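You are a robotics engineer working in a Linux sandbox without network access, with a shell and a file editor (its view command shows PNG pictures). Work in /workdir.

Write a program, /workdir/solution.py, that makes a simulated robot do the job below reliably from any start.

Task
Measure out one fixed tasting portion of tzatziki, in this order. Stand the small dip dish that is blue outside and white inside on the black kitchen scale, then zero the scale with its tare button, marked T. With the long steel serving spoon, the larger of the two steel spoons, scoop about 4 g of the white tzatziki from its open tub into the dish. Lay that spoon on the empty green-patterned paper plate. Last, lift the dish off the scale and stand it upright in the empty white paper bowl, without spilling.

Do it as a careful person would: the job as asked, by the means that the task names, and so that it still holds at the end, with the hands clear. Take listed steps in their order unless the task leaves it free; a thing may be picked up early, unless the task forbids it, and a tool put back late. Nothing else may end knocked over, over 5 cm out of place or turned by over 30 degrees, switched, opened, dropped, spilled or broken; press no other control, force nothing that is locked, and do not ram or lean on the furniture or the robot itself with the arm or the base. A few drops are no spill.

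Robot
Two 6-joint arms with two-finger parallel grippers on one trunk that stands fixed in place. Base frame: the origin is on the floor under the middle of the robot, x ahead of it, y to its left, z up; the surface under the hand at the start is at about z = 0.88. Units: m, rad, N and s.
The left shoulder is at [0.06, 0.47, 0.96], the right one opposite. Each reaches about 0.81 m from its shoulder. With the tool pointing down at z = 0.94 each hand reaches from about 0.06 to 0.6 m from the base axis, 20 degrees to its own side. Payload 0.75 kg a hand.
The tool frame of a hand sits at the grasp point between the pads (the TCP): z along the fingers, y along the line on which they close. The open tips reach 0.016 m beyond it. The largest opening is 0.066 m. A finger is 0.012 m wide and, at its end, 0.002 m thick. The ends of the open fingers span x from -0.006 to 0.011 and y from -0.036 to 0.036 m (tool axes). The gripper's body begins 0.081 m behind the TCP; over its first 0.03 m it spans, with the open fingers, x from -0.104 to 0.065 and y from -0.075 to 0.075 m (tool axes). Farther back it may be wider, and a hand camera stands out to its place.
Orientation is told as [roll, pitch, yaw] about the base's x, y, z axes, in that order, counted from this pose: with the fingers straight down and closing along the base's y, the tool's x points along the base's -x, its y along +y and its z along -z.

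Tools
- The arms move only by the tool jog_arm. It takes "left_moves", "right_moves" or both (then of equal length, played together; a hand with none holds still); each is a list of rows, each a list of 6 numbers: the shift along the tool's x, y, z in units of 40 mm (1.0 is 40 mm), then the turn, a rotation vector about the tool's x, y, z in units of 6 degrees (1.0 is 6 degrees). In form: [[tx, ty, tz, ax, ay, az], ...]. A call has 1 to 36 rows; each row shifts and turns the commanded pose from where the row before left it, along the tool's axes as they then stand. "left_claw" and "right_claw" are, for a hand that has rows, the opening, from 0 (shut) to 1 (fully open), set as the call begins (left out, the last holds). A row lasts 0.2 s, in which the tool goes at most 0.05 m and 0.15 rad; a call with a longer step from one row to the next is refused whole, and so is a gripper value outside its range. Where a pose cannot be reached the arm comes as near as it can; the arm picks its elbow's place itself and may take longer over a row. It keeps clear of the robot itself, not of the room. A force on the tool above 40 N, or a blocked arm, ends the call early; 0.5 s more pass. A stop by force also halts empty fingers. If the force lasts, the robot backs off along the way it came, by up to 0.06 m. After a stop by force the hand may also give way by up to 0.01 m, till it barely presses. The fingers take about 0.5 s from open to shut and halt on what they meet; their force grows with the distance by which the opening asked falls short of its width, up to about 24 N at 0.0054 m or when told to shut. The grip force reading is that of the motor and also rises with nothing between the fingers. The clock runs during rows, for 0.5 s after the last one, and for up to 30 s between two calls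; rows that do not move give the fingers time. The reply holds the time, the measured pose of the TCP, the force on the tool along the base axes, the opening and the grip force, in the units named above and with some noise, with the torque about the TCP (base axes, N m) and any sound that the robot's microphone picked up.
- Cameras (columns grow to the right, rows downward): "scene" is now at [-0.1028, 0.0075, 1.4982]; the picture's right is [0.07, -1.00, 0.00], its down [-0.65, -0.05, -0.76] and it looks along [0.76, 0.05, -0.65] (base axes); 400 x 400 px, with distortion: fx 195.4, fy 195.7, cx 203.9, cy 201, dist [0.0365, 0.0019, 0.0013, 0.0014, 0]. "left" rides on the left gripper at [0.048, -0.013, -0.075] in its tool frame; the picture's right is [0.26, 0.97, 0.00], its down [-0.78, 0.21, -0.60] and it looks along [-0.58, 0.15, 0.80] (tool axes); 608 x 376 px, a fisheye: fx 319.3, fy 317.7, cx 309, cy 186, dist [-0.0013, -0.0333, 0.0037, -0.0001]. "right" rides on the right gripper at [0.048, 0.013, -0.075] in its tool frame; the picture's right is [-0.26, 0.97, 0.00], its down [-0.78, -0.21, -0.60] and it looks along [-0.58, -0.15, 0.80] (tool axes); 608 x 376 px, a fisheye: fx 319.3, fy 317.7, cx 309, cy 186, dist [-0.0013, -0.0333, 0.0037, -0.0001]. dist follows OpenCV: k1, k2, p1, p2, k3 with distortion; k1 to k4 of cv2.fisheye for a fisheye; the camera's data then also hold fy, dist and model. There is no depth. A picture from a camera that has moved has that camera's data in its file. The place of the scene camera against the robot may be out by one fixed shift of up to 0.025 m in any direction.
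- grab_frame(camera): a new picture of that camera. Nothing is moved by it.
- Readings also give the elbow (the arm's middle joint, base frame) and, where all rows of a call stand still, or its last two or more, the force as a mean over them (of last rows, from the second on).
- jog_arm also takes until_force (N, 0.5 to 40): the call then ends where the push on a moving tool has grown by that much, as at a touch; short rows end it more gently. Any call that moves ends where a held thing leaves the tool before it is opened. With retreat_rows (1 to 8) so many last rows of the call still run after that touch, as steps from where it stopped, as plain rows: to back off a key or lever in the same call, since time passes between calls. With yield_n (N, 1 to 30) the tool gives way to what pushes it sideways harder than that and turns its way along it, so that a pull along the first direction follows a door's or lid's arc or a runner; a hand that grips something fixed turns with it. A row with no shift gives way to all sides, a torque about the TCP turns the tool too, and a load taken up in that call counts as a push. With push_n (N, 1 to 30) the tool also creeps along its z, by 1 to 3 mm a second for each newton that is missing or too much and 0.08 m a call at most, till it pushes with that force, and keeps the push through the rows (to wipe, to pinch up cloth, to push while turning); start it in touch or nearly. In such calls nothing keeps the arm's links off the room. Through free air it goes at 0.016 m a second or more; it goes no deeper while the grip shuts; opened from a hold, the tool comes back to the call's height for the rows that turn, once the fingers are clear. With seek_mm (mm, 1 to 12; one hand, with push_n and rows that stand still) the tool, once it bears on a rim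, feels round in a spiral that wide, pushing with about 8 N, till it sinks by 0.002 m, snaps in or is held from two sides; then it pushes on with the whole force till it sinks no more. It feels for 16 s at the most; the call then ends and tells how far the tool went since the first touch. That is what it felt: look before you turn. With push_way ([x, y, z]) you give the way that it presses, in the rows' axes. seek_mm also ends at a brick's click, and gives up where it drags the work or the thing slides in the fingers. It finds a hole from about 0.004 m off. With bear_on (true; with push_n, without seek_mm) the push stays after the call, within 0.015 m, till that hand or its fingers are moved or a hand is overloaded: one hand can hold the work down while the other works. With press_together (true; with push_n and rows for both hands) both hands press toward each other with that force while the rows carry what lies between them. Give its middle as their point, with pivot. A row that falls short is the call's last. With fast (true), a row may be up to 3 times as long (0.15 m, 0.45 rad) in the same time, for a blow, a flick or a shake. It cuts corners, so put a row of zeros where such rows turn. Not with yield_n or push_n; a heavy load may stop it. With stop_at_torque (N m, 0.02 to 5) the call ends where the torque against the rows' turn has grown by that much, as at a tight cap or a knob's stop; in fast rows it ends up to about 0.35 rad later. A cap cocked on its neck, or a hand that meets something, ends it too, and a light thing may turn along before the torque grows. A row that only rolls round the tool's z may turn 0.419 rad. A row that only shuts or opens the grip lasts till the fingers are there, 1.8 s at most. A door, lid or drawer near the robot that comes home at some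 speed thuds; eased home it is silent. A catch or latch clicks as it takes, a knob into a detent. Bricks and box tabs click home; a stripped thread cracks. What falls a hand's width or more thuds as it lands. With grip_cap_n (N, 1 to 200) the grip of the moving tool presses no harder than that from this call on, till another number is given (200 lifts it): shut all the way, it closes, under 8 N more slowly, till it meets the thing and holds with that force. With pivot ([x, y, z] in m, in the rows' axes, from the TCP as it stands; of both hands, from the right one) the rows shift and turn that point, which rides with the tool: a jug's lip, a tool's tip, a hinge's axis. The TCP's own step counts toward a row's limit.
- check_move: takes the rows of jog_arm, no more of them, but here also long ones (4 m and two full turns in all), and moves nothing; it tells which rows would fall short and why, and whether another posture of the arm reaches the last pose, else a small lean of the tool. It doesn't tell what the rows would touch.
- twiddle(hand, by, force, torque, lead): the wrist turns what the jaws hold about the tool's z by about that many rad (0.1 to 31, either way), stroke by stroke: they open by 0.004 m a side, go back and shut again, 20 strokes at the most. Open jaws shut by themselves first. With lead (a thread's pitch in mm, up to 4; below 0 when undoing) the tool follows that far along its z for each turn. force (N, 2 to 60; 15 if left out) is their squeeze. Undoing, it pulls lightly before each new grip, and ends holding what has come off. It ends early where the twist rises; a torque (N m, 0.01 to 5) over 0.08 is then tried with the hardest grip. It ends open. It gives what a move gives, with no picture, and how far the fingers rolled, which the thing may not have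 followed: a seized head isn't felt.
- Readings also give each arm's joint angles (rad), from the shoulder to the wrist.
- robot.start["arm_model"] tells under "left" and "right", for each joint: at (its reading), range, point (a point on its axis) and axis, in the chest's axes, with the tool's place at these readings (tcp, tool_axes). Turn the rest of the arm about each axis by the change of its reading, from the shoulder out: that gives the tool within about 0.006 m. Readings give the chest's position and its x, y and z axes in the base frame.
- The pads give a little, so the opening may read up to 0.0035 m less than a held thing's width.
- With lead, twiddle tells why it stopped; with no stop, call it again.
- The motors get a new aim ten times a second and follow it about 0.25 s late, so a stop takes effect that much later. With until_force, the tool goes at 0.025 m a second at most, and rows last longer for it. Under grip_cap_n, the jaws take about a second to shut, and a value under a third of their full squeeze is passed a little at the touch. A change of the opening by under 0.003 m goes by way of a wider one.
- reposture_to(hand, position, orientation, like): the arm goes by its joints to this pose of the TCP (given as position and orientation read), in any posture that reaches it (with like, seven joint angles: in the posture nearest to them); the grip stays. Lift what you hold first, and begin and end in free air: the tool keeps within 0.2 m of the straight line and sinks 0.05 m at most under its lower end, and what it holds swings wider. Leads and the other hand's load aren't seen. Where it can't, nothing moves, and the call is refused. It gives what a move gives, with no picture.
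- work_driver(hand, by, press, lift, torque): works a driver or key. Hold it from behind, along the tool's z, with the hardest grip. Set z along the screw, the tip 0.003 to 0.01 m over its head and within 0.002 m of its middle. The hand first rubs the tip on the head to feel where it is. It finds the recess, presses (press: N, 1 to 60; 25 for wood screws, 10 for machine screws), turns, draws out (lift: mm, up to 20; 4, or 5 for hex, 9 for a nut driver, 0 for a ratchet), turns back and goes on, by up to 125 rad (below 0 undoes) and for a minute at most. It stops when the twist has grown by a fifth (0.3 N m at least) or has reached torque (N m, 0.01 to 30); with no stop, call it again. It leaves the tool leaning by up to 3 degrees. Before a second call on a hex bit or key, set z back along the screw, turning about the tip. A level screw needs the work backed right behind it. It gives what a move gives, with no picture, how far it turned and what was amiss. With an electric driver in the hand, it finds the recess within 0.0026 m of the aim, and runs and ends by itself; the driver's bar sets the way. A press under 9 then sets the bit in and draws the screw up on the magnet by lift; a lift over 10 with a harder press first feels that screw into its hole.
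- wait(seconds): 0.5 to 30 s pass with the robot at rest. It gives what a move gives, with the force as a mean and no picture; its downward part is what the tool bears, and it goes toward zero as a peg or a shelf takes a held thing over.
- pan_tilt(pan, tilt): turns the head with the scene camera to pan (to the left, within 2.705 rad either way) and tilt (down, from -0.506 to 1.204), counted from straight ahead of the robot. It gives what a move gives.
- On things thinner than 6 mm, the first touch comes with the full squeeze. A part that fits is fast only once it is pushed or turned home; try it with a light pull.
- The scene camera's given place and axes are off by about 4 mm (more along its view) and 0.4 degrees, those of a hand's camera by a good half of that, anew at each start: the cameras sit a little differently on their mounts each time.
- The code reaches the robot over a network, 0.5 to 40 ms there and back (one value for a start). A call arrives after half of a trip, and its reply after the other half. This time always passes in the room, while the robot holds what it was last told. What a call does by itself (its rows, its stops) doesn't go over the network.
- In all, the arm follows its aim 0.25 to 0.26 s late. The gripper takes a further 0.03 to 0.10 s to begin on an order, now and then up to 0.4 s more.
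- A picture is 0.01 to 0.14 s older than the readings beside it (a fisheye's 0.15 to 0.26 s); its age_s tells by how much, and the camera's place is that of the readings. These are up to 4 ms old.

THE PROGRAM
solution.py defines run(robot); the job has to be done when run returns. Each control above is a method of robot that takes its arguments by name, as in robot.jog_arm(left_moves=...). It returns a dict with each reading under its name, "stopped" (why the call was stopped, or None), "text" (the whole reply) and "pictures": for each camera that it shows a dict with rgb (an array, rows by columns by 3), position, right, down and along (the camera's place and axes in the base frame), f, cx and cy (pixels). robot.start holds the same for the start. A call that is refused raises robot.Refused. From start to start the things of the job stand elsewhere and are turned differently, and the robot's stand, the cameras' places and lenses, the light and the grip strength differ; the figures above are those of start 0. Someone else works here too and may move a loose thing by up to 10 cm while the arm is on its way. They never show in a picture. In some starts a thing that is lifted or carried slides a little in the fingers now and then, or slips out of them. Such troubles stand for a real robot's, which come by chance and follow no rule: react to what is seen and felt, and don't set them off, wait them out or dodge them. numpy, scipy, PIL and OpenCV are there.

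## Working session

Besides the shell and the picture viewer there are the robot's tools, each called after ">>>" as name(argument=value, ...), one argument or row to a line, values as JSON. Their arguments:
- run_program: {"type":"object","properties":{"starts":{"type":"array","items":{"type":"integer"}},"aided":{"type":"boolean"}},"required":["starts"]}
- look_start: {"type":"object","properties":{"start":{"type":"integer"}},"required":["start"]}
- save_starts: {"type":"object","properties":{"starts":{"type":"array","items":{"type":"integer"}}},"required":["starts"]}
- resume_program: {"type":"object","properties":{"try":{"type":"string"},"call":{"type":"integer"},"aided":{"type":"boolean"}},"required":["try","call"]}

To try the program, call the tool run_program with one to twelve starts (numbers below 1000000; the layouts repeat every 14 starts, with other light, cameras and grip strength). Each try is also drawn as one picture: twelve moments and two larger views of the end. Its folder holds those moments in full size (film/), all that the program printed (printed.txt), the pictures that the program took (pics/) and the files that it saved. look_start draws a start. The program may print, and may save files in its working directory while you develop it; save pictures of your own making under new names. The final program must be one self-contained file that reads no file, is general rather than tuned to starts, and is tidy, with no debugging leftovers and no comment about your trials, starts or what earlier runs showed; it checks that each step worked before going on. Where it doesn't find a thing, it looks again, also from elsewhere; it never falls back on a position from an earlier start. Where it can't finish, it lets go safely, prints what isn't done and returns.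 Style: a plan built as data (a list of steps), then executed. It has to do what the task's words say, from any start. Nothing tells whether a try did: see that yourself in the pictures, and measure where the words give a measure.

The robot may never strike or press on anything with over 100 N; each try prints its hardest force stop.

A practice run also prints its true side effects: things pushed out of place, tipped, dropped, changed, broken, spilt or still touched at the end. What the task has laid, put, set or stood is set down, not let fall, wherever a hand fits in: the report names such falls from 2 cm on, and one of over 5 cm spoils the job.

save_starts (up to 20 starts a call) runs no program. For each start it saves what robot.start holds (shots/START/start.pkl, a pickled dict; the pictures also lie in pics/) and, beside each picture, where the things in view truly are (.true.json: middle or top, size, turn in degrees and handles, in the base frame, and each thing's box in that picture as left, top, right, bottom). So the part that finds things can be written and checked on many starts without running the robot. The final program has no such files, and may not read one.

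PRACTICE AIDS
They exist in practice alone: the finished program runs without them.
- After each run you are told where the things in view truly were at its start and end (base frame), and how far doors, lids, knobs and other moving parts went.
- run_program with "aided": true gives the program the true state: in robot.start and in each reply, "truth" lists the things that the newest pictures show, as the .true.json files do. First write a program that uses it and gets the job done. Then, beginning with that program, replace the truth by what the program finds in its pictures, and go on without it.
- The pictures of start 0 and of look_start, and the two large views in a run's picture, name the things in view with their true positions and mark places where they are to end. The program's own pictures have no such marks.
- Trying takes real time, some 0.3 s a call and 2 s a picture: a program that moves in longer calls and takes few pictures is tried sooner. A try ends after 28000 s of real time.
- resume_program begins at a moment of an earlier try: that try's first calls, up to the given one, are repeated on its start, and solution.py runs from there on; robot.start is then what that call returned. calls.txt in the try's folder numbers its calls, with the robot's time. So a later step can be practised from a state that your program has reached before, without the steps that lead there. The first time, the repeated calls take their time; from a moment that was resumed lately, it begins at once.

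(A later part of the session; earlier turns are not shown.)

```bash
cd /workdir/dev; cat src/g_job.py | head -420
```

```text
# ---------------------------------------------------------------- the job

DOWN = np.diag([-1.0, 1, -1])
FLAT = np.array([[0.0, 0, 1], [1, 0, 0], [0, 1, 0]])    # fingers ahead, one above the other
PAD = pose(position=(0.003, 0, 0))                      # the middle of the pads, in the tool
FINGERTIP = pose(position=(0.003, 0, 0.016))
REST = {"left": pose(DOWN, (0.27, 0.42, 1.12)), "right": pose(DOWN, (0.27, -0.42, 1.12))}
LOOKOUTS = {"left": [(0.36, 0.3), (0.4, 0.08)], "right": [(0.36, -0.3), (0.4, -0.08)]}
WORK_AREA = (0.5, 0), (0.3, 0.6)                        # its middle and its half sizes

SEAT = {"scale": (0.018, 0, 0.018), "bowl": (0, 0, 0.002)}      # where the dish stands on them
HEIGHT = {"plate": 0.022, "bowl": 0.042, "tub": 0.067, "scale": 0.021, "spoon": 0.021}
RADIUS = {"plate": 0.129, "bowl": 0.09, "tub": 0.055, "scale": 0.135, "spoon": 0.134, "dish": 0.042}
HELD_WIDTH = {"dish": (0.003, 0.016), "spoon": (0.0007, 0.016)}
TARE_BUTTON = (-0.086, -0.055, 0.021)
DISH_PINCH = pose(about("y", -17) @ about("z", 90) @ DOWN, (-0.04, 0, 0.029))   # the pads on the dish's rim
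DISH_SAG = 6
HANDLE_END = np.array([-0.119, 0, 0.002])               # where the pads take the spoon
SPOON_NECK = pose(DOWN, (0.005, 0, 0.022))              # the pads at its point of balance
SPOON_BELLY = pose(position=(0.1, 0, 0.001))
SPOON_TIP = pose(position=(0.133, 0, 0.018))
SPOON_SAG = 4.5
LEVEL = 14              # the spoon's pitch, in degrees, at which it keeps its load
CARRYING_HEIGHT = 0.115


def heading(yaw, pitch, position):
    return pose(about("z", yaw) @ about("y", pitch), position)


def ahead(yaw, distance, rise=0.0):
    return about("z", yaw) @ [distance, 0, rise]


class Job:
    def __init__(self, robot):
        self.body = Body(robot)
        self.world = self.body.world
        self.lifted_from = {}
        self.spoon_laden = False

    # ---- finding things

    def free_hands(self):
        return [hand for hand in HANDS if not any(self.world.parent.get(name) == hand for name in THINGS)]

    def floor_of(self, name):
        """The height of what a thing stands on."""
        if name == "dish" and name in self.world.local:
            for support, half_sizes in (("scale", (0.11, 0.084)), ("bowl", (0.06, 0.06))):
                if support in self.world.local and all(np.abs(self.world.relative(name, support)[0][:2, 3]) < half_sizes):
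                    return TABLE + SEAT[support][2]
        return TABLE

    def spot(self, view, name, area=None):
        """Looks for a thing at its last place, then around it or in the given area; tells whether it shows."""
        picture, seen = self.body.look(view)
        return name in seen or self.search(picture, view, name, area or (self.world.position(name), (0.13, 0.13)))

    def search(self, picture, view, name, area):
        floor = self.floor_of(name)
        found = self.world.search(picture, view, name, *area, floor)
        if found and self.floor_of(name) != floor:
            found = self.world.search(picture, view, name, self.world.position(name), (0.04, 0.04), self.floor_of(name))
        return found

    def locate(self, name):
        """Makes sure where a thing is: if need be with the hands out of the way, then through their cameras."""
        if name in self.world.local and self.spot("scene", name):
            return
        self.rest()
        if self.spot("scene", name, WORK_AREA):
            return
        for hand in self.free_hands():
            self.body.open_wide(hand)
            for place in LOOKOUTS[hand]:
                self.body.move(hand, pose(about("y", -15) @ DOWN, (*place, 1.13)))
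                if self.spot(hand, name, (np.add(place, (0.05, 0)), (0.22, 0.22))):
                    return self.rest()
            self.rest()
        raise Trouble(f"the {name} isn't to be seen")

    def survey(self):
        self.rest()
        picture, seen = self.body.look("scene")
        for name in [name for name in THINGS if name not in seen and not self.search(picture, "scene", name, WORK_AREA)]:
            self.locate(name)
        for view in HANDS:
            self.body.look(view)

    def rest(self):
        for hand in self.free_hands():
            here = self.world.pose(hand)
            if np.linalg.norm(twist_between(here, REST[hand])) > 0.05:
                self.body.move(hand, shifted(here, UP * max(0, 1.06 - here[2, 3])))
                self.body.swing(hand, REST[hand])

    def close_in(self, hand, name, stations, grip):
        """Goes through stations (functions that give poses from the thing's place), looking at the thing from each."""
        for _ in range(4):
            for station in stations:
                goal = station()
                self.body.move(hand, goal, grip=grip, within=0.006)
                if not self.spot(hand, name) and not self.spot("scene", name):
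                    raise Trouble(f"the {name} isn't where it was")
                if np.linalg.norm(twist_between(goal, station()) * [0.1, 0.1, 0.1, 1, 1, 1]) > 0.02:
                    self.body.move(hand, shifted(goal, UP * max(0, TABLE + 0.12 - goal[2, 3])), grip=grip)
                    break
            else:
                return
        raise Trouble(f"the {name} doesn't stay in place")

    def grips(self, hand, name):
        return HELD_WIDTH[name][0] < self.world.opening[hand] < HELD_WIDTH[name][1]

    def check_grip(self, hand, name):
        if not self.grips(hand, name):
            raise Trouble(f"the {name} isn't in the fingers")

    # ---- the dish

    def seat(self, support):
        return self.world.position(support, SEAT[support])

    def dish_heading(self, position):
        return self.body.easiest("right", lambda yaw: [heading(yaw, 0, position + rise * UP) @ DISH_PINCH
                                                       for rise in (0, 0.07)], 0, 60)

    def take_dish(self):
        body, world = self.body, self.world
        yaw = self.dish_heading(world.position("dish"))

        def pinch(back, rise=0.0):
            return heading(yaw, 0, world.position("dish") + rise * UP) @ DISH_PINCH @ pose(position=(0, 0, -back))

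        body.open_wide("right")
        self.close_in("right", "dish", [lambda: pinch(0.03, 0.08), lambda: pinch(0.032)], PAD)
        body.set_claw("right", 0.45)
        body.move("right", pinch(0.028), grip=PAD, within=0.003)
        body.move("right", pinch(0), grip=PAD, speed=0.04, within=0.0025)
        standing = self.lifted_from["dish"] = heading(yaw, 0, world.position("dish"))
        body.set_claw("right", 0)
        self.check_grip("right", "dish")
        rim = standing @ pose(position=DISH_PINCH[:3, 3])
        world.hold("dish", "right", inverse(world.pose("right")) @ rim @ pose(about("y", DISH_SAG)) @ inverse(rim) @ standing)
        world.allow_slide("dish", spread(4, 0.003))
        body.move("right", shifted(world.pose("right"), 0.022 * UP), speed=0.04, within=0.006)
        self.check_grip("right", "dish")
        body.look("right")

    def move_held_dish(self, goal, speed, within):
        self.body.move("right", goal, grip=self.world.local["dish"], speed=speed, within=within)
        self.check_grip("right", "dish")

    def carry_dish(self, place):
        """Carries the dish to above a place, just high enough to pass over all that is in the way."""
        here = self.world.pose("dish")
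        way = np.linspace(here[:2, 3], place[:2, 3], 30)
        height = TABLE + 0.02 + max([HEIGHT[name] for name in HEIGHT if np.linalg.norm(
            way - self.world.position(name)[:2], axis=1).min() < RADIUS[name] + RADIUS["dish"]], default=0)
        self.move_held_dish(heading(bearing(here[:3, 0]), 0, [*here[:2, 3], height]), 0.05, 0.005)
        self.move_held_dish(pose(place[:3, :3], [*place[:2, 3], height]), 0.07, 0.006)
        self.world.allow_slide("dish", spread(2, 0.002))

    def set_dish_down(self, place):
        body, world = self.body, self.world
        self.move_held_dish(shifted(place, 0.008 * UP), 0.04, 0.003)
        self.move_held_dish(shifted(place, -0.002 * UP), 0.02, 0.004)
        body.set_claw("right", 0.35)
        world.stand("dish", world.pose("dish"), place[2, 3], 0.006)
        clear = world.pose("right") @ pose(position=(0, 0, -0.04))
        body.move("right", clear, speed=0.04)
        body.open_wide("right")
        body.move("right", shifted(clear, 0.06 * UP))

    def dish_is_on(self, support):
        return np.linalg.norm(self.world.position("dish") - self.seat(support)) < 0.025

    def move_dish(self, support):
        self.locate(support)
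        self.locate("dish")
        if self.dish_is_on(support):
            return
        self.take_dish()
        for _ in range(4):
            place = heading(self.dish_heading(self.seat(support)), 0, self.seat(support))
            self.carry_dish(place)
            if not (support in self.body.look("right")[1]) | self.spot("scene", support):
                self.carry_dish(self.lifted_from["dish"])
                self.locate(support)
            elif np.linalg.norm(self.seat(support) - place[:3, 3]) < 0.012:
                break
        else:
            raise Trouble(f"the {support} doesn't stay in view")
        self.set_dish_down(pose(place[:3, :3], self.seat(support)))
        if not self.spot("right", "dish"):
            self.locate("dish")
        if not self.dish_is_on(support):
            raise Trouble(f"the dish isn't standing in the middle of the {support}")

    # ---- the scale

    def watch_display(self, aside=0.0):
        """Brings the right camera to where it sees the display, the dish and the tub between the open fingers."""
        offset = about("z", bearing(self.world.pose("scale")[:3, 0]) + aside) @ [-0.11, -0.13, 0.19]
        along = unit(-offset)
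        right = unit(np.cross(UP, along))
        camera = pose(np.array([right, np.cross(along, right), along]).T @ about("x", -8),
                      self.world.position("scale", (-0.05, 0, 0.018)) + offset)
        self.body.open_wide("right")
        if np.linalg.norm(twist_between(self.world.pose("right camera"), camera)) > 0.03:
            self.body.move("right", camera, grip=self.world.local["right camera"])

    def glance(self):
        """The grams on the display, or None."""
        picture, seen = self.body.look("right", ["scale"])
        return read_display(picture, seen["scale"].frame) if seen else None

    def weigh(self):
        for aside in (0, 12, -12, 24):
            self.watch_display(aside)
            grams = self.glance()
            if grams is not None:
                return grams
            self.spot("right", "scale")
        raise Trouble("the display can't be read")

    def tare(self):
        body, world = self.body, self.world

        def finger(yaw, rise):
            return pose(about("z", yaw) @ about("y", -10) @ DOWN, world.position("scale", TARE_BUTTON) + rise * UP)

        self.locate("scale")
        for depth in (0.005, 0.008, 0.011):
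            yaw = body.easiest("right", lambda yaw: [finger(yaw, 0.06)], 20, 40)
            body.open_wide("right")
            self.close_in("right", "scale", [lambda: finger(yaw, 0.1), lambda: finger(yaw, 0.05)], FINGERTIP)
            body.set_claw("right", 0)
            body.move("right", finger(yaw, 0.009), grip=FINGERTIP, speed=0.05, within=0.0025)
            body.move("right", finger(yaw, -depth), grip=FINGERTIP, speed=0.02)
            body.move("right", finger(yaw, 0.07), grip=FINGERTIP, speed=0.06)
            if self.weigh() == 0:
                return
        raise Trouble("the scale doesn't show zero")

    # ---- taking the spoon and laying it down

    def table_edge(self):
        """The x of the table's front edge: the farthest long line at which the picture darkens toward the robot."""
        picture = self.body.look("scene")[0]
        x, y = np.meshgrid(np.arange(0.1, 0.5, 0.001), np.linspace(-0.35, 0.5, 200))
        pixels = picture.pixels(carry(inverse(self.world.pose("scene camera")), np.dstack([x, y, 0 * x + TABLE])))
        levels = np.ma.array(np.log(picture.sample(picture.rgb, pixels).mean(2) + 10),
                             mask=picture.free[picture.cells(pixels)] == 0)
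        steps = np.ma.median(levels[:, 4:] - levels[:, :-4], axis=0).filled(0)
        peaks = np.flatnonzero((steps[1:-1] > 0.05) & (steps[1:-1] >= steps[:-2]) & (steps[1:-1] > steps[2:]))
        if not len(peaks):
            raise Trouble("the table's edge isn't to be seen")
        return x[0, peaks[-1] + 3]

    def spoon_overhangs(self, edge):
        return self.world.position("spoon", HANDLE_END)[0] < edge - 0.012 and self.world.pose("spoon")[0, 0] > 0.85

    def draw_spoon_to(self, edge):
        """Shifts the spoon along the table till its handle stands out over the edge, where there is room."""
        body, world = self.body, self.world

        def crowding(place):
            line = carry(place, np.linspace(HANDLE_END, SPOON_TIP[:3, 3], 20))[:, :2]
            gaps = [np.linalg.norm(line - world.position(name)[:2], axis=1).min() - RADIUS[name] for name in RADIUS
                    if name != "spoon"]
            return 10 * max(0, 0.045 - min(gaps)) + np.linalg.norm(place[:3, 3] - world.position("spoon"))

        def neck(rise):
            return shifted(world.pose("spoon") @ SPOON_NECK, rise * UP)

        body.open_wide("left")
        self.close_in("left", "spoon", [lambda: neck(0.13), lambda: neck(0.06)], PAD)
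        place = min((pose(position=(edge - 0.028 - HANDLE_END[0], y, TABLE)) for y in np.arange(0, 0.3, 0.01)), key=crowding)
        body.set_claw("left", 0.45)
        body.move("left", neck(0.02), grip=PAD, speed=0.06, within=0.003)
        body.move("left", neck(0), grip=PAD, speed=0.03, within=0.003)
        body.set_claw("left", 0)
        self.check_grip("left", "spoon")
        body.move("left", neck(0.008), shifted(place @ SPOON_NECK, 0.008 * UP), grip=PAD, speed=0.04, within=0.004)
        body.move("left", place @ SPOON_NECK, grip=PAD, speed=0.02, within=0.004)
        body.set_claw("left", 0.45)
        world.stand("spoon", place, TABLE, 0.006)
        body.move("left", neck(0.13), grip=PAD, speed=0.08)

    def handle_pinch(self, spoon, dip, back=0.0, rise=0.0):
        yaw = bearing(spoon[:3, 0])
        return pose(about("z", yaw) @ about("y", dip) @ FLAT, carry(spoon, HANDLE_END) + ahead(yaw, -back, rise))

    def take_spoon(self):
        body, world = self.body, self.world

        def pinch(*how):
            return self.handle_pinch(world.pose("spoon"), *how)

        if world.parent["spoon"]:
            return
        self.locate("spoon")
        for _ in range(3):
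            edge = self.table_edge()
            if not self.spoon_overhangs(edge):
                self.draw_spoon_to(edge)
            body.open_wide("left")
            self.close_in("left", "spoon", [lambda: pose(about("y", -10) @ DOWN, world.position("spoon", (-0.05, 0, 0.17))),
                                            lambda: pinch(40, 0.02, 0.14), lambda: pinch(22, 0.045, 0.065)], PAD)
            if self.spoon_overhangs(edge):
                break
            self.rest()
        else:
            raise Trouble("the spoon's handle doesn't stand out over the table's edge")
        body.set_claw("left", 0.7)
        body.move("left", pinch(22, 0.042, 0.017), grip=PAD, speed=0.06, within=0.003)
        if "spoon" not in body.look("left")[1]:
            raise Trouble("the spoon isn't where it was")
        body.move("left", pinch(22), grip=PAD, speed=0.04, within=0.002)
        body.set_claw("left", 0)
        self.check_grip("left", "spoon")
        self.lifted_from["spoon"] = world.pose("spoon")
        handle = carry(inverse(world.pose("left")), world.position("spoon", HANDLE_END))
        body.move("left", pinch(8, 0, 0.05), grip=PAD, speed=0.04)
        world.hold("spoon", "left", pose(FLAT.T @ about("y", SPOON_SAG), handle * [1, 0, 1]) @ pose(position=-HANDLE_END))
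        world.allow_slide("spoon", spread(2.5, 0.002))
        self.check_grip("left", "spoon")
        self.look_at_spoon()

    def set_spoon_down(self, place, dip):
        """Rests the spoon's bowl, then its handle, so that it has the given pose; the fingers end at this dip."""
        body, world = self.body, self.world
        yaw = bearing(place[:3, 0])
        belly = heading(yaw, 22, carry(place, SPOON_BELLY[:3, 3]))
        body.move("left", shifted(belly, 0.006 * UP), grip=world.local["spoon"] @ SPOON_BELLY, speed=0.04, within=0.003)
        body.move("left", self.handle_pinch(place, (22 + dip) / 2, -0.004, 0.03), self.handle_pinch(place, dip, 0, 0.005),
                  grip=PAD, speed=0.03, within=0.004)
        body.set_claw("left", 0.3)
        world.place("spoon", place, spread([2, 2, 4], [0.008, 0.008, 0.002]))
        body.move("left", self.handle_pinch(place, dip, 0.038, 0.009), self.handle_pinch(place, dip, 0.048, 0.035),
                  grip=PAD, speed=0.04)

    def lay_spoon(self):
        body, world = self.body, self.world

        def on_plate(yaw):
            return heading(yaw, 5.5, world.position("plate") + ahead(yaw, -0.035, 0.011))

        self.locate("plate")
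        if world.parent["spoon"] or not self.spoon_is_on_plate():
            self.take_spoon()
            for _ in range(4):
                yaw = body.easiest("left", lambda yaw: [self.handle_pinch(on_plate(yaw), *how) for how in (
                    (33, 0, 0.005), (18, -0.01, 0.085), (33, 0.048, 0.035))], 30, 50)
                if self.hover("plate", yaw, 22, 0.1, 0.05):
                    break
            else:
                raise Trouble("the plate doesn't stay in view")
            self.set_spoon_down(on_plate(yaw), 33)
            world.stand("plate", world.pose("plate"), TABLE, 0.01)
            self.rest()
            if not self.spoon_is_on_plate():
                raise Trouble("the spoon isn't lying on the plate")

    def spoon_is_on_plate(self):
        for view in ("scene", "left"):
            if {"spoon", "plate"} <= set(self.body.look(view)[1]):
                return np.linalg.norm(self.world.position("spoon", (0.04, 0, 0)) - self.world.position("plate")) < 0.06
        return False

    # ---- working with the spoon

    def tip(self):
        return self.world.local["spoon"] @ SPOON_TIP

    def tip_over(self, name, yaw, pitch, beyond, height):
        """The pose of the spoon's tip at this height above the table, somewhat beyond a thing's middle."""
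        return heading(yaw, pitch, [*(self.world.position(name) + ahead(yaw, beyond))[:2], TABLE + height])

    def spoon_heading(self, name, pitches, liked):
        return self.body.easiest("left", lambda yaw: [self.tip_over(name, yaw, pitch, 0.015, 0.07) @ inverse(self.tip())
                                                      for pitch in pitches], liked, 35)

    def steepest(self, name, yaw, most):
        """The steepest pitch, up to most, at which the arm can hold the spoon over a thing."""
        return max((pitch for pitch in range(LEVEL, most + 1) if self.body.reaches(
            "left", self.tip_over(name, yaw, pitch, 0.012, 0.07) @ inverse(self.tip()))), default=LEVEL)

    def move_tip(self, *goals, speed=0.06, within=0.03):
        self.body.move("left", *goals, grip=self.tip(), speed=speed, within=within)
        self.check_grip("left", "spoon")

    def look_at_spoon(self):
        """Sees how the spoon lies in the fingers now; gives the names of all things that showed."""
        self.world.allow_slide("spoon", spread(0.5, 0.0005))
        seen = {name for view in HANDS for name in self.body.look(view)[1]}
        if "spoon" not in seen:
            raise Trouble("the spoon isn't to be seen in the fingers")
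        return seen

    def hover(self, name, yaw, pitch, beyond, height):
        """Carries the spoon over everything to above a thing; tells whether the thing is still there."""
        here, place = self.world.pose("spoon") @ SPOON_TIP, self.world.position(name)
        above = self.tip_over(name, yaw, pitch, beyond, CARRYING_HEIGHT)
        if np.linalg.norm(here[:2, 3] - above[:2, 3]) > 0.03:
            self.move_tip(shifted(here, UP * max(0, TABLE + CARRYING_HEIGHT - here[2, 3])), within=0.012)
            self.move_tip(above, speed=0.07)
        if name not in self.look_at_spoon() and not self.spot("scene", name) and not self.spot("right", name):
            self.locate(name)
        if np.linalg.norm(self.world.position(name) - place) > 0.015:
            return False
        self.move_tip(self.tip_over(name, yaw, pitch, beyond, height), speed=0.05, within=0.004)
        return True

    def go_over(self, name, pitches, beyond, height):
        """Takes the spoon to above the tub or the dish at the first of the pitches; gives a heading fit for all."""
```

```bash
cd /workdir/dev; cat src/g_job.py | tail -n +421
```

```text
        for _ in range(4):
            yaw = self.spoon_heading(name, pitches, -20)
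            if self.hover(name, yaw, pitches[0], beyond, height):
                return yaw
        raise Trouble(f"the {name} doesn't stay in place")

    def scoop(self, depth):
        """Dips the spoon's tip to this height above the table, its neck clear of the tub's rim, and draws it out."""
        pitch = np.degrees(np.arcsin((0.076 - depth) / 0.1))
        yaw = self.go_over("tub", (pitch, LEVEL), 0.034, 0.08)
        self.move_tip(self.tip_over("tub", yaw, pitch, 0.034, 0.056), speed=0.03, within=0.004)
        self.look_at_spoon()
        self.move_tip(self.tip_over("tub", yaw, pitch, 0.034, depth), speed=0.025, within=0.006)
        self.body.wait(1)
        self.spoon_laden = True
        self.move_tip(self.tip_over("tub", yaw, 23, 0.03, depth + 0.046), speed=0.15)

    def drain(self, pitch):
        """Rocks the spoon over the tub, so that all runs off that it doesn't hold at this pitch."""
        yaw = bearing(self.world.pose("spoon")[:3, 0])
        low, high = (self.tip_over("tub", yaw, angle, 0.02, 0.075) for angle in (pitch - 4, pitch))
        self.move_tip(*[high, high, high, low] * 3, speed=0.12)
        self.move_tip(self.tip_over("tub", yaw, LEVEL, 0.025, 0.085), speed=0.08)

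    def pour(self, pitch, stride, grams):
        """Tips the spoon over the dish in short strokes, each steeper, till the display shows so many grams."""
        yaw = self.go_over("dish", (LEVEL, 38), 0.012, 0.072)
        steepest, shown = self.steepest("dish", yaw, 48), 0
        while shown < grams and pitch < steepest + 3:
            low, high = (self.tip_over("dish", yaw, min(pitch, steepest) - back, 0.012, 0.068) for back in (7, 0))
            self.move_tip(high, high, high, low, speed=0.11)
            shown = max(shown, self.glance() or 0)
            pitch += stride if shown == 0 or shown == grams - 1 > 2 else stride / 2
        self.move_tip(self.tip_over("dish", yaw, LEVEL, 0.02, 0.08))
        return shown >= grams

    def measure_out(self, wanted):
        """Gives the dish nearly all from a full spoon, and the last gram from a nearly empty one."""
        self.take_spoon()
        self.locate("tub")
        self.watch_display()
        depth, grams, enough_left = 0.029, -1, False
        for _ in range(7):
            if self.spoon_laden:
                self.go_over("tub", (LEVEL, 35), 0.025, 0.085)
                self.body.wait(1)
            before, grams = grams, self.weigh()
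            if grams >= wanted:
                return
            if not enough_left:
                depth = max(0.017, depth - 0.004 * (grams == before))
                self.scoop(depth)
            pitch = 24 if grams < wanted - 1 else 32
            self.drain(pitch)
            enough_left = self.pour(pitch, 1.5, max(wanted - 1, grams + 1))
        raise Trouble(f"the dish holds less than {wanted} g")

    def empty_spoon(self):
        if not self.world.parent["spoon"] or not self.spoon_laden:
            return
        yaw = self.go_over("tub", (LEVEL, 55), 0.025, 0.085)
        steepest = self.steepest("tub", yaw, 62)
        low, high = (self.tip_over("tub", yaw, angle, 0.003, 0.072) for angle in (steepest - 5, steepest))
        self.move_tip(self.tip_over("tub", yaw, 35, 0.012, 0.078), high, speed=0.08)
        self.move_tip(*[low, high, high, high] * 2, speed=0.1)
        self.move_tip(self.tip_over("tub", yaw, 35, 0.012, 0.082), self.tip_over("tub", yaw, LEVEL, 0.025, 0.09), speed=0.08)
        self.spoon_laden = False

    # ---- when something goes wrong

    def recover(self):
        """Notes what has left the fingers, stands a held dish back, and takes the free hands away."""
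        body, world = self.body, self.world
        body.wait(1)
        for name in HELD_WIDTH:
            if world.parent.get(name) and not self.grips(world.parent[name], name):
                world.stand(name, world.pose(name), TABLE, 0.01)
                world.stand(name, world.pose(name), self.floor_of(name), 0.01)
        if world.parent.get("dish"):
            self.carry_dish(self.lifted_from["dish"])
            self.set_dish_down(self.lifted_from["dish"])
        for hand in self.free_hands():
            if world.position(hand)[2] < TABLE + 0.08:
                body.set_claw(hand, max(0.4, min(1, world.opening[hand] / FULL_OPENING)))
                body.move(hand, world.pose(hand) @ pose(position=(0, 0, -0.05)), speed=0.05)
        self.rest()

    def put_spoon_back(self):
        if self.world.parent.get("spoon"):
            here, place = self.world.pose("spoon") @ SPOON_TIP, self.lifted_from["spoon"]
            above = heading(bearing(place[:3, 0]), LEVEL, carry(place, SPOON_TIP[:3, 3]))
            self.move_tip(*(pose(frame[:3, :3], [*frame[:2, 3], TABLE + CARRYING_HEIGHT]) for frame in (here, above)))
            self.set_spoon_down(place, 22)

    def attempt(self, title, action, *arguments, tries=4):
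        """Does a step, anew if it goes wrong; tells whether it worked."""
        for _ in range(tries):
            try:
                action(self, *arguments)
                return True
            except Trouble as trouble:
                print(f"Trying to {title}: {trouble}.")
            if action is not Job.recover:
                self.attempt("free the hands", Job.recover, tries=2)
        return False


PLAN = [
    ("find the things", Job.survey),
    ("stand the dish on the scale", Job.move_dish, "scale"),
    ("zero the scale", Job.tare),
    ("scoop 4 g of tzatziki into the dish", Job.measure_out, 4),
    ("give what is left on the spoon back to the tub", Job.empty_spoon),
    ("lay the spoon on the plate", Job.lay_spoon),
    ("stand the dish in the bowl", Job.move_dish, "bowl"),
    ("take the hands away", Job.rest),
]
GIVING_UP = [
    ("give what is left on the spoon back to the tub", Job.empty_spoon),
    ("put the spoon back", Job.put_spoon_back),
    ("take the hands away", Job.rest),
]


def run(robot):
    job = Job(robot)
    for number, step in enumerate(PLAN):
        if not job.attempt(*step):
            for last_step in GIVING_UP:
                job.attempt(*last_step, tries=2)
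            print("Not done: " + "; ".join(title for title, *_ in PLAN[number:]) + ".")
            return
```

```bash
cd /workdir/dev; cat src/b_shapes.py src/c_picture.py
```

```text
# ---------------------------------------------------------------- what the things look like
# Sizes are in mm, from the middle of a thing's foot; x runs away from its user.

BRIGHT, DARK, SHINY = 1, -1, 0


def rings(*radii_and_heights, at=(0, 0)):
    angles = np.linspace(0, 2 * np.pi, 96, endpoint=False)
    return np.vstack([np.c_[at[0] + r * np.cos(angles), at[1] + r * np.sin(angles), np.full(96, z)]
                      for r, z in radii_and_heights]) / 1000


def slab(middle, half_x, half_y, corner, *heights):
    return np.vstack([rings(*[(corner, z) for z in heights],
                            at=(middle + i * (half_x - corner), j * (half_y - corner)))
                      for i in (-1, 1) for j in (-1, 1)])


def resampled(line, lengths, count):
    """Evenly spaced points of a polyline, and its direction at them."""
    along = np.r_[0, np.cumsum(lengths)]
    at = np.linspace(0, along[-1], count + 1)
    marks = np.stack([np.interp(at, along, column) for column in line.T], 1)
    middles = np.stack([np.interp((at[1:] + at[:-1]) / 2, along, column) for column in line.T], 1)
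    return middles, np.diff(marks, axis=0)


class Solid:
    """A convex part: its outline is the hull of a cloud of points."""

    def __init__(self, tone, count, cloud):
        self.tone, self.count, self.cloud = tone, count, cloud

    def outline(self, eye):
        ahead = unit(self.cloud.mean(0) - eye)
        right = unit(np.cross(ahead, [0.01, 0.02, 1]))
        seen = (self.cloud - eye) @ np.array([right, np.cross(ahead, right), ahead]).T
        flat = seen[:, :2] / np.maximum(seen[:, 2:], 0.005)
        ring = cv2.convexHull(np.float32(flat * 1000), returnPoints=False).ravel()
        ring = np.r_[ring, ring[0]]
        points, ways = resampled(self.cloud[ring], np.linalg.norm(np.diff(flat[ring], axis=0), axis=1), self.count)
        return points, unit(np.cross(ways, points - eye))


class Edge:
    """A part's edge, given as a polyline with the part on its left as seen from above."""

    def __init__(self, tone, count, line):
        self.tone, self.count, self.line = tone, count, np.array(line) / 1000

    def outline(self, eye):
        points, ways = resampled(self.line, np.linalg.norm(np.diff(self.line, axis=0), axis=1), self.count)
        return points, unit(np.cross(ways, eye - points))


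def spoon_bowl():
    x, y, _ = rings(*[(1000 * share, 0) for share in (1, 0.85, 0.6, 0.3)]).T
    return np.c_[93.7 + 39.3 * x, 28.4 * y * (1 - 0.06 * x), 1.8 + 1.4 * x + 16.2 * np.hypot(x, y) ** 1.65] / 1000


def spoon_handle():
    side = np.array([(-134.3, 2, 1.4), (-131.3, 6.4, 1.4), (-125, 8.1, 1.4), (-110, 8, 1.3), (-90, 8, 2), (-60, 7.2, 6.5),
                     (-30, 5.8, 11.6), (0, 4.6, 16.1), (30, 3.8, 20.3), (50, 5, 19.5)])
    return np.vstack([side[::-1], side * [1, -1, 1]])


def finger_edges(hand):
    far = np.array([(19.1, 34.8, -20), (8.1, 33.1, 16.9), (-2, 33, 16.5), (-9.6, 33, -20)])
    near = np.array([(20.6, 35, -20), (9, 32.8, 15.5), (-2, 33, 16.7), (-5.2, 33, -20)])
    one, other = (far, near) if hand == "left" else (near, far)
    return [Edge(DARK, 40, one), Edge(DARK, 40, other[::-1] * [1, -1, 1])]


SHAPES = {
    "plate": [Solid(BRIGHT, 120, rings((128.8, 20)))],
    "bowl": [Solid(BRIGHT, 100, rings((90.2, 38.9), (86.7, 42.2), (58, 0)))],
    "tub": [Solid(BRIGHT, 80, rings((55.2, 66.8), (55.2, 63.5), (47.1, 0.9)))],
    "dish": [Solid(BRIGHT, 80, rings((41.4, 29.8)))],
    "scale": [Solid(DARK, 70, slab(0, 109.9, 84, 18, 6.9, 16.3)), Solid(BRIGHT, 40, slab(-85.6, 12.2, 30.2, 0.3, 17.7))],
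    "spoon": [Solid(SHINY, 36, spoon_bowl()), Edge(SHINY, 70, spoon_handle())],
    "left fingers": finger_edges("left"),
    "right fingers": finger_edges("right"),
}
THINGS = ("plate", "bowl", "tub", "dish", "scale", "spoon")
ROUND = ("plate", "bowl", "tub", "dish")


def pale(r, g, b):
    return np.minimum(r, b) > 0.3


def black(r, g, b):
    return g < -0.15


def plain(r, g, b):
    return (np.abs(g) < 0.2) & (np.abs(r - b) < 0.15)


def steel(r, g, b):
    return (g > 0.15) & (np.abs(r - b) < 0.35)


# For each thing: a place on it (None: around it), its colour against the ground, and the least share of that colour.
COLOURS = {
    "plate": [(rings((30, 2), (70, 2)), pale, 0.7)],
    "bowl": [(rings((84, 41)), pale, 0.7), (rings((45, 2)), pale, 0.6)],
    "tub": [(rings((20, 44), (40, 44), (35, 10)), pale, 0.7)],
    "dish": [(rings((15, 28), (33, 28)), pale, 0.6)],
    "scale": [(slab(18, 65, 65, 50, 18), black, 0.4)],
    "spoon": [(None, plain, 0.55), (spoon_handle() * [1, 0.6, 1] / 1000, steel, 0.25), (spoon_bowl(), steel, 0.25)],
}

# Pixels that a hand's own fingers cover in the left camera, shut and open.
FINGER_COVER = np.array([
    [[(311, 117), (195, 164), (110, 150), (55, 376), (290, 376), (305, 150)],
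     [(311, 117), (452, 218), (535, 235), (600, 376), (305, 376), (305, 150)]],
    [[(206, 94), (50, 139), (-20, 150), (-60, 376), (98, 376), (203, 124)],
     [(409, 142), (560, 241), (620, 262), (680, 376), (426, 376), (398, 166)]]])
FULL_OPENING = 0.066


def outline(name, frame):
    """Points, outward normals and tones of a thing's outline, in its own axes; frame is its pose in the camera."""
    parts = [part.outline(inverse(frame)[:3, 3]) for part in SHAPES[name]]
    tones = np.concatenate([np.full(part.count, part.tone) for part in SHAPES[name]])
    return np.vstack([p[0] for p in parts]), np.vstack([p[1] for p in parts]), tones


# ---------------------------------------------------------------- finding outlines in a picture

class Sighting:
    """A thing's pose in a camera; misfit + weights @ (twist from that pose) is white noise."""

    def __init__(self, name, frame, weights, misfit, support):
        self.name, self.frame, self.weights, self.misfit, self.support = name, frame, weights, misfit, support


class Picture:
    DIRECTIONS = 12

    def __init__(self, data):
        self.data = data
        self.rgb = cv2.GaussianBlur(np.float32(data["rgb"]), (0, 0), 0.6)
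        self.white = self.rgb.min(2)
        self.height, self.width = self.white.shape
        self.free = np.zeros(self.white.shape, np.uint8)
        radius = 330 if data["model"] == "fisheye" else 1000
        cv2.circle(self.free, (round(data["cx"]), round(data["cy"])), radius, 1, -1)
        cv2.rectangle(self.free, (0, 0), (self.width - 1, self.height - 1), 0, 5)
        level = np.log(cv2.GaussianBlur(self.white, (0, 0), 0.6) + 15)
        self.slope = np.dstack([cv2.Sobel(level, cv2.CV_32F, 1 - i, i, scale=1 / 8) for i in (0, 1)])
        self.distances = None
        self.random = np.random.default_rng(0)

    def pixels(self, points):
        """Where points given in the camera's axes show."""
        x, y, z = np.moveaxis(points, -1, 0)
        k = self.data["dist"]
        if self.data["model"] == "fisheye":
            radius = np.hypot(x, y) + 1e-9
            angle = np.arctan2(radius, z)
            s = np.minimum(angle * angle, 2)
            gain = angle * (1 + s * (k[0] + s * (k[1] + s * (k[2] + s * k[3])))) / radius
            x, y = x * gain, y * gain
        else:
            x, y = x / np.maximum(z, 0.05), y / np.maximum(z, 0.05)
            s = x * x + y * y
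            gain = 1 + s * (k[0] + s * (k[1] + s * k[4]))
            x, y = (x * gain + 2 * k[2] * x * y + k[3] * (s + 2 * x * x),
                    y * gain + 2 * k[3] * x * y + k[2] * (s + 2 * y * y))
        return np.stack([self.data["f"] * x + self.data["cx"], self.data["fy"] * y + self.data["cy"]], -1)

    def cells(self, pixels):
        return (np.clip(pixels[..., 1] + 0.5, 0, self.height - 1).astype(int),
                np.clip(pixels[..., 0] + 0.5, 0, self.width - 1).astype(int))

    @staticmethod
    def sample(image, pixels):
        grid = np.float32(pixels).reshape(len(pixels), -1, 2)
        values = cv2.remap(image, grid, None, cv2.INTER_LINEAR, borderMode=cv2.BORDER_REPLICATE)
        return values.reshape(pixels.shape[:-1] + image.shape[2:])

    def cover_fingers(self, hand, opening):
        shut, wide = FINGER_COVER
        for corners in shut + (wide - shut) * opening / FULL_OPENING:
            if hand == "right":
                corners[:, 0] = 2 * self.data["cx"] - corners[:, 0]
            cv2.fillPoly(self.free, [np.int32(corners)], 0)
            cv2.polylines(self.free, [np.int32(corners)], True, 0, 14)

    def cover_link(self, start, end, radius):
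        for point in np.linspace(start, end, 12):
            distance = np.linalg.norm(point)
            if point[2] > 0.3 * distance > 0.3 * radius:
                middle = np.int32(self.pixels(point)).tolist()
                cv2.circle(self.free, middle, int(self.data["f"] * radius / distance), 0, -1)

    def in_view(self, name, frame):
        """The share of a thing's outline that the camera can see."""
        return self.free[self.cells(self.pixels(carry(frame, outline(name, frame)[0])))].mean()

    def edge_distances(self):
        """For each direction, the distance to the nearest edge that darkens that way; then the same for either way."""
        if self.distances is None:
            gx, gy = np.moveaxis(np.int16(self.slope * 1000), -1, 0)
            edges = cv2.Canny(gx.copy(), gy.copy(), 30, 50, L2gradient=True) > 0
            rows, columns = np.nonzero(edges)
            angles = np.arctan2(-1.0 * gy[edges], -1.0 * gx[edges])
            maps = []
            for direction in np.arange(self.DIRECTIONS) * 2 * np.pi / self.DIRECTIONS:
                chosen = np.cos(angles - direction) > 0.88
                blank = np.ones(edges.shape, np.uint8)
                blank[rows[chosen], columns[chosen]] = 0
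                maps.append(cv2.distanceTransform(blank, cv2.DIST_L2, 3))
            maps = np.array(maps)
            self.distances = np.vstack([maps, np.minimum(maps, np.roll(maps, self.DIRECTIONS // 2, 0))])
        return self.distances

    def scores(self, name, frame, twists, slack, dark_ground=False):
        """How well the outline meets edges within slack pixels, for each twist of the frame."""
        points, normals, tones = (part[::3] for part in outline(name, frame))
        part_ends = -(np.cumsum([-part.count for part in SHAPES[name]]) // 3)
        arms = np.float32(np.vstack([points, points + 3e-4 * normals]) @ frame[:3, :3].T)
        result = []
        for batch in np.array_split(np.float32(twists), 1 + len(twists) // 4000):
            angle = np.linalg.norm(batch[:, None, :3], axis=2, keepdims=True) + 1e-9
            axis = batch[:, None, :3] / angle
            swung = np.cross(axis, arms)
            moved = arms + np.sin(angle) * swung + (1 - np.cos(angle)) * np.cross(axis, swung)
            on, off = np.split(self.pixels(moved + batch[:, None, 3:] + np.float32(frame[:3, 3])), 2, axis=1)
            way = np.arctan2(off[..., 1] - on[..., 1], off[..., 0] - on[..., 0]) + np.pi * (tones == DARK)
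            layer = np.rint(way * self.DIRECTIONS / (2 * np.pi)).astype(int) % self.DIRECTIONS
            cells = self.cells(on)
            near = self.edge_distances()[(layer + self.DIRECTIONS * (tones == SHINY) * (not dark_ground), *cells)]
            met = np.where(self.free[cells], np.maximum(0, 1 - (near / slack) ** 2), 0.3)
            result.append(np.mean([part.mean(1) for part in np.split(met, part_ends[:-1], axis=1)], axis=0))
        return np.concatenate(result)

    def slopes(self, frame, points):
        """Pixels moved per unit of twist, for each point."""
        base = self.pixels(carry(frame, points))
        return np.stack([self.pixels(carry(nudged(frame, step), points)) - base for step in 1e-5 * np.eye(6)], -1) / 1e-5

    def edges_near(self, name, frame, reach):
        """The outline's points, their slopes across it, their offsets to an edge, and which are seen and matched."""
        points, normals, tones = outline(name, frame)
        at = self.pixels(carry(frame, points))
        across = unit(self.pixels(carry(frame, points + 1e-4 * normals)) - at)
        steps = np.arange(-reach - 1.5, reach + 1.51, 0.5)
        values = self.sample(self.white, at[:, None] + across[:, None] * steps[:, None])
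        fall = values[:, :-4] - values[:, 4:]
        fall = np.where(tones[:, None] == SHINY, np.abs(fall), fall * tones[:, None])
        peaks = (fall[:, 1:-1] >= fall[:, :-2]) & (fall[:, 1:-1] > fall[:, 2:])
        best = np.argmax(fall[:, 1:-1] * peaks * np.exp(-(steps[3:-3] / reach) ** 2), 1)
        each = np.arange(len(at))
        before, top, after = (fall[each, best + i] for i in range(3))
        offsets = steps[best + 3] + 0.25 * np.clip((after - before) / (2 * top - before - after + 1e-6), -1, 1)
        slope = self.sample(self.slope, at + across * offsets[:, None])
        square_on = np.abs(np.sum(slope * across, 1)) > np.maximum(0.025, 0.85 * np.linalg.norm(slope, axis=1))
        seen = self.free[self.cells(at)] > 0
        matched = seen & square_on & peaks[each, best] & (top > 0)
        return np.einsum("ni,nik->nk", across, self.slopes(frame, points)), offsets, tones, seen, matched

    def fit(self, name, expected, root, guess):
        """Snaps the outline onto edges, from guess; root maps white noise to twists around the expected pose."""
        blur = np.hypot(0.35, 0.0003 * self.data["f"] / np.linalg.norm(expected[:3, 3]))
        for reach in (4, 3, 3, 2, 2):
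            frame = nudged(expected, root @ guess)
            slopes, offsets, tones, seen, matched = self.edges_near(name, frame, reach * max(1, blur))
            noise = blur * np.where(tones == SHINY, 1.6, 1)
            weights = matched / noise / np.sqrt(1 + (offsets / noise / reach) ** 2) / np.sqrt(len(tones) / 20)
            rows = np.c_[0.3 * tones, slopes, -offsets] * weights[:, None]
            reduced = np.linalg.qr(np.vstack([rows, np.eye(8)[0]]), mode="r")[1:7, 1:]
            gain = reduced[:, :6] @ root
            guess = guess - np.linalg.solve(gain.T @ gain + np.eye(6), gain.T @ reduced[:, 6] + guess)
        support = np.sum(matched & (np.abs(offsets) < 2.5 * noise)) / max(seen.sum(), 0.4 * len(seen))
        return Sighting(name, frame, reduced[:, :6], reduced[:, 6], support)

    def find(self, name, expected, covariance):
        """The best match of a thing's outline within the given uncertainty around its expected pose."""
        root = np.linalg.cholesky(covariance + 1e-12 * np.eye(6))
        points = outline(name, expected)[0]
        moves = self.slopes(expected, points).reshape(-1, 6) @ root / np.sqrt(len(points))
        _, sizes, ways = np.linalg.svd(moves, full_matrices=False)
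        guesses = self.random.normal(size=(int(np.clip(8 * sizes[0] * sizes[1], 600, 5000)), 6)) * 1.3
        for slack in (10, 6, 3.5, 2):
            if slack < max(4, sizes[0]):
                merit = self.scores(name, expected, guesses @ root.T, slack) - 0.004 * np.sum(guesses ** 2, 1)
                kept = guesses[np.argsort(-merit)[:25]]
                scatter = self.random.normal(size=(600, 6)) * np.minimum(0.5, 0.35 * slack / sizes) @ ways
                guesses = np.vstack([kept, np.repeat(kept, 24, 0) + scatter])
        return self.fit(name, expected, root, kept[0])

    def colours(self, frame, points):
        pixels = self.pixels(carry(frame, points))
        seen = self.free[self.cells(pixels)] > 0
        return self.sample(self.rgb, pixels)[seen] + 10 if seen.any() else np.full((1, 3), np.nan)

    def resembles(self, name, frame):
        """Whether the colours within and around an outline are those of the named thing."""
        points, normals, _ = outline(name, frame)
        margin = max(0.008, 4 * np.linalg.norm(frame[:3, 3]) / self.data["f"])
        around = self.colours(frame, points + margin * normals)
        ground = np.median(around, axis=0)
        for place, test, share in COLOURS[name]:
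            shades = np.log((around if place is None else self.colours(frame, place)) / ground)
            if not np.mean(test(*shades.T)) >= share:
                return False
        return True
```

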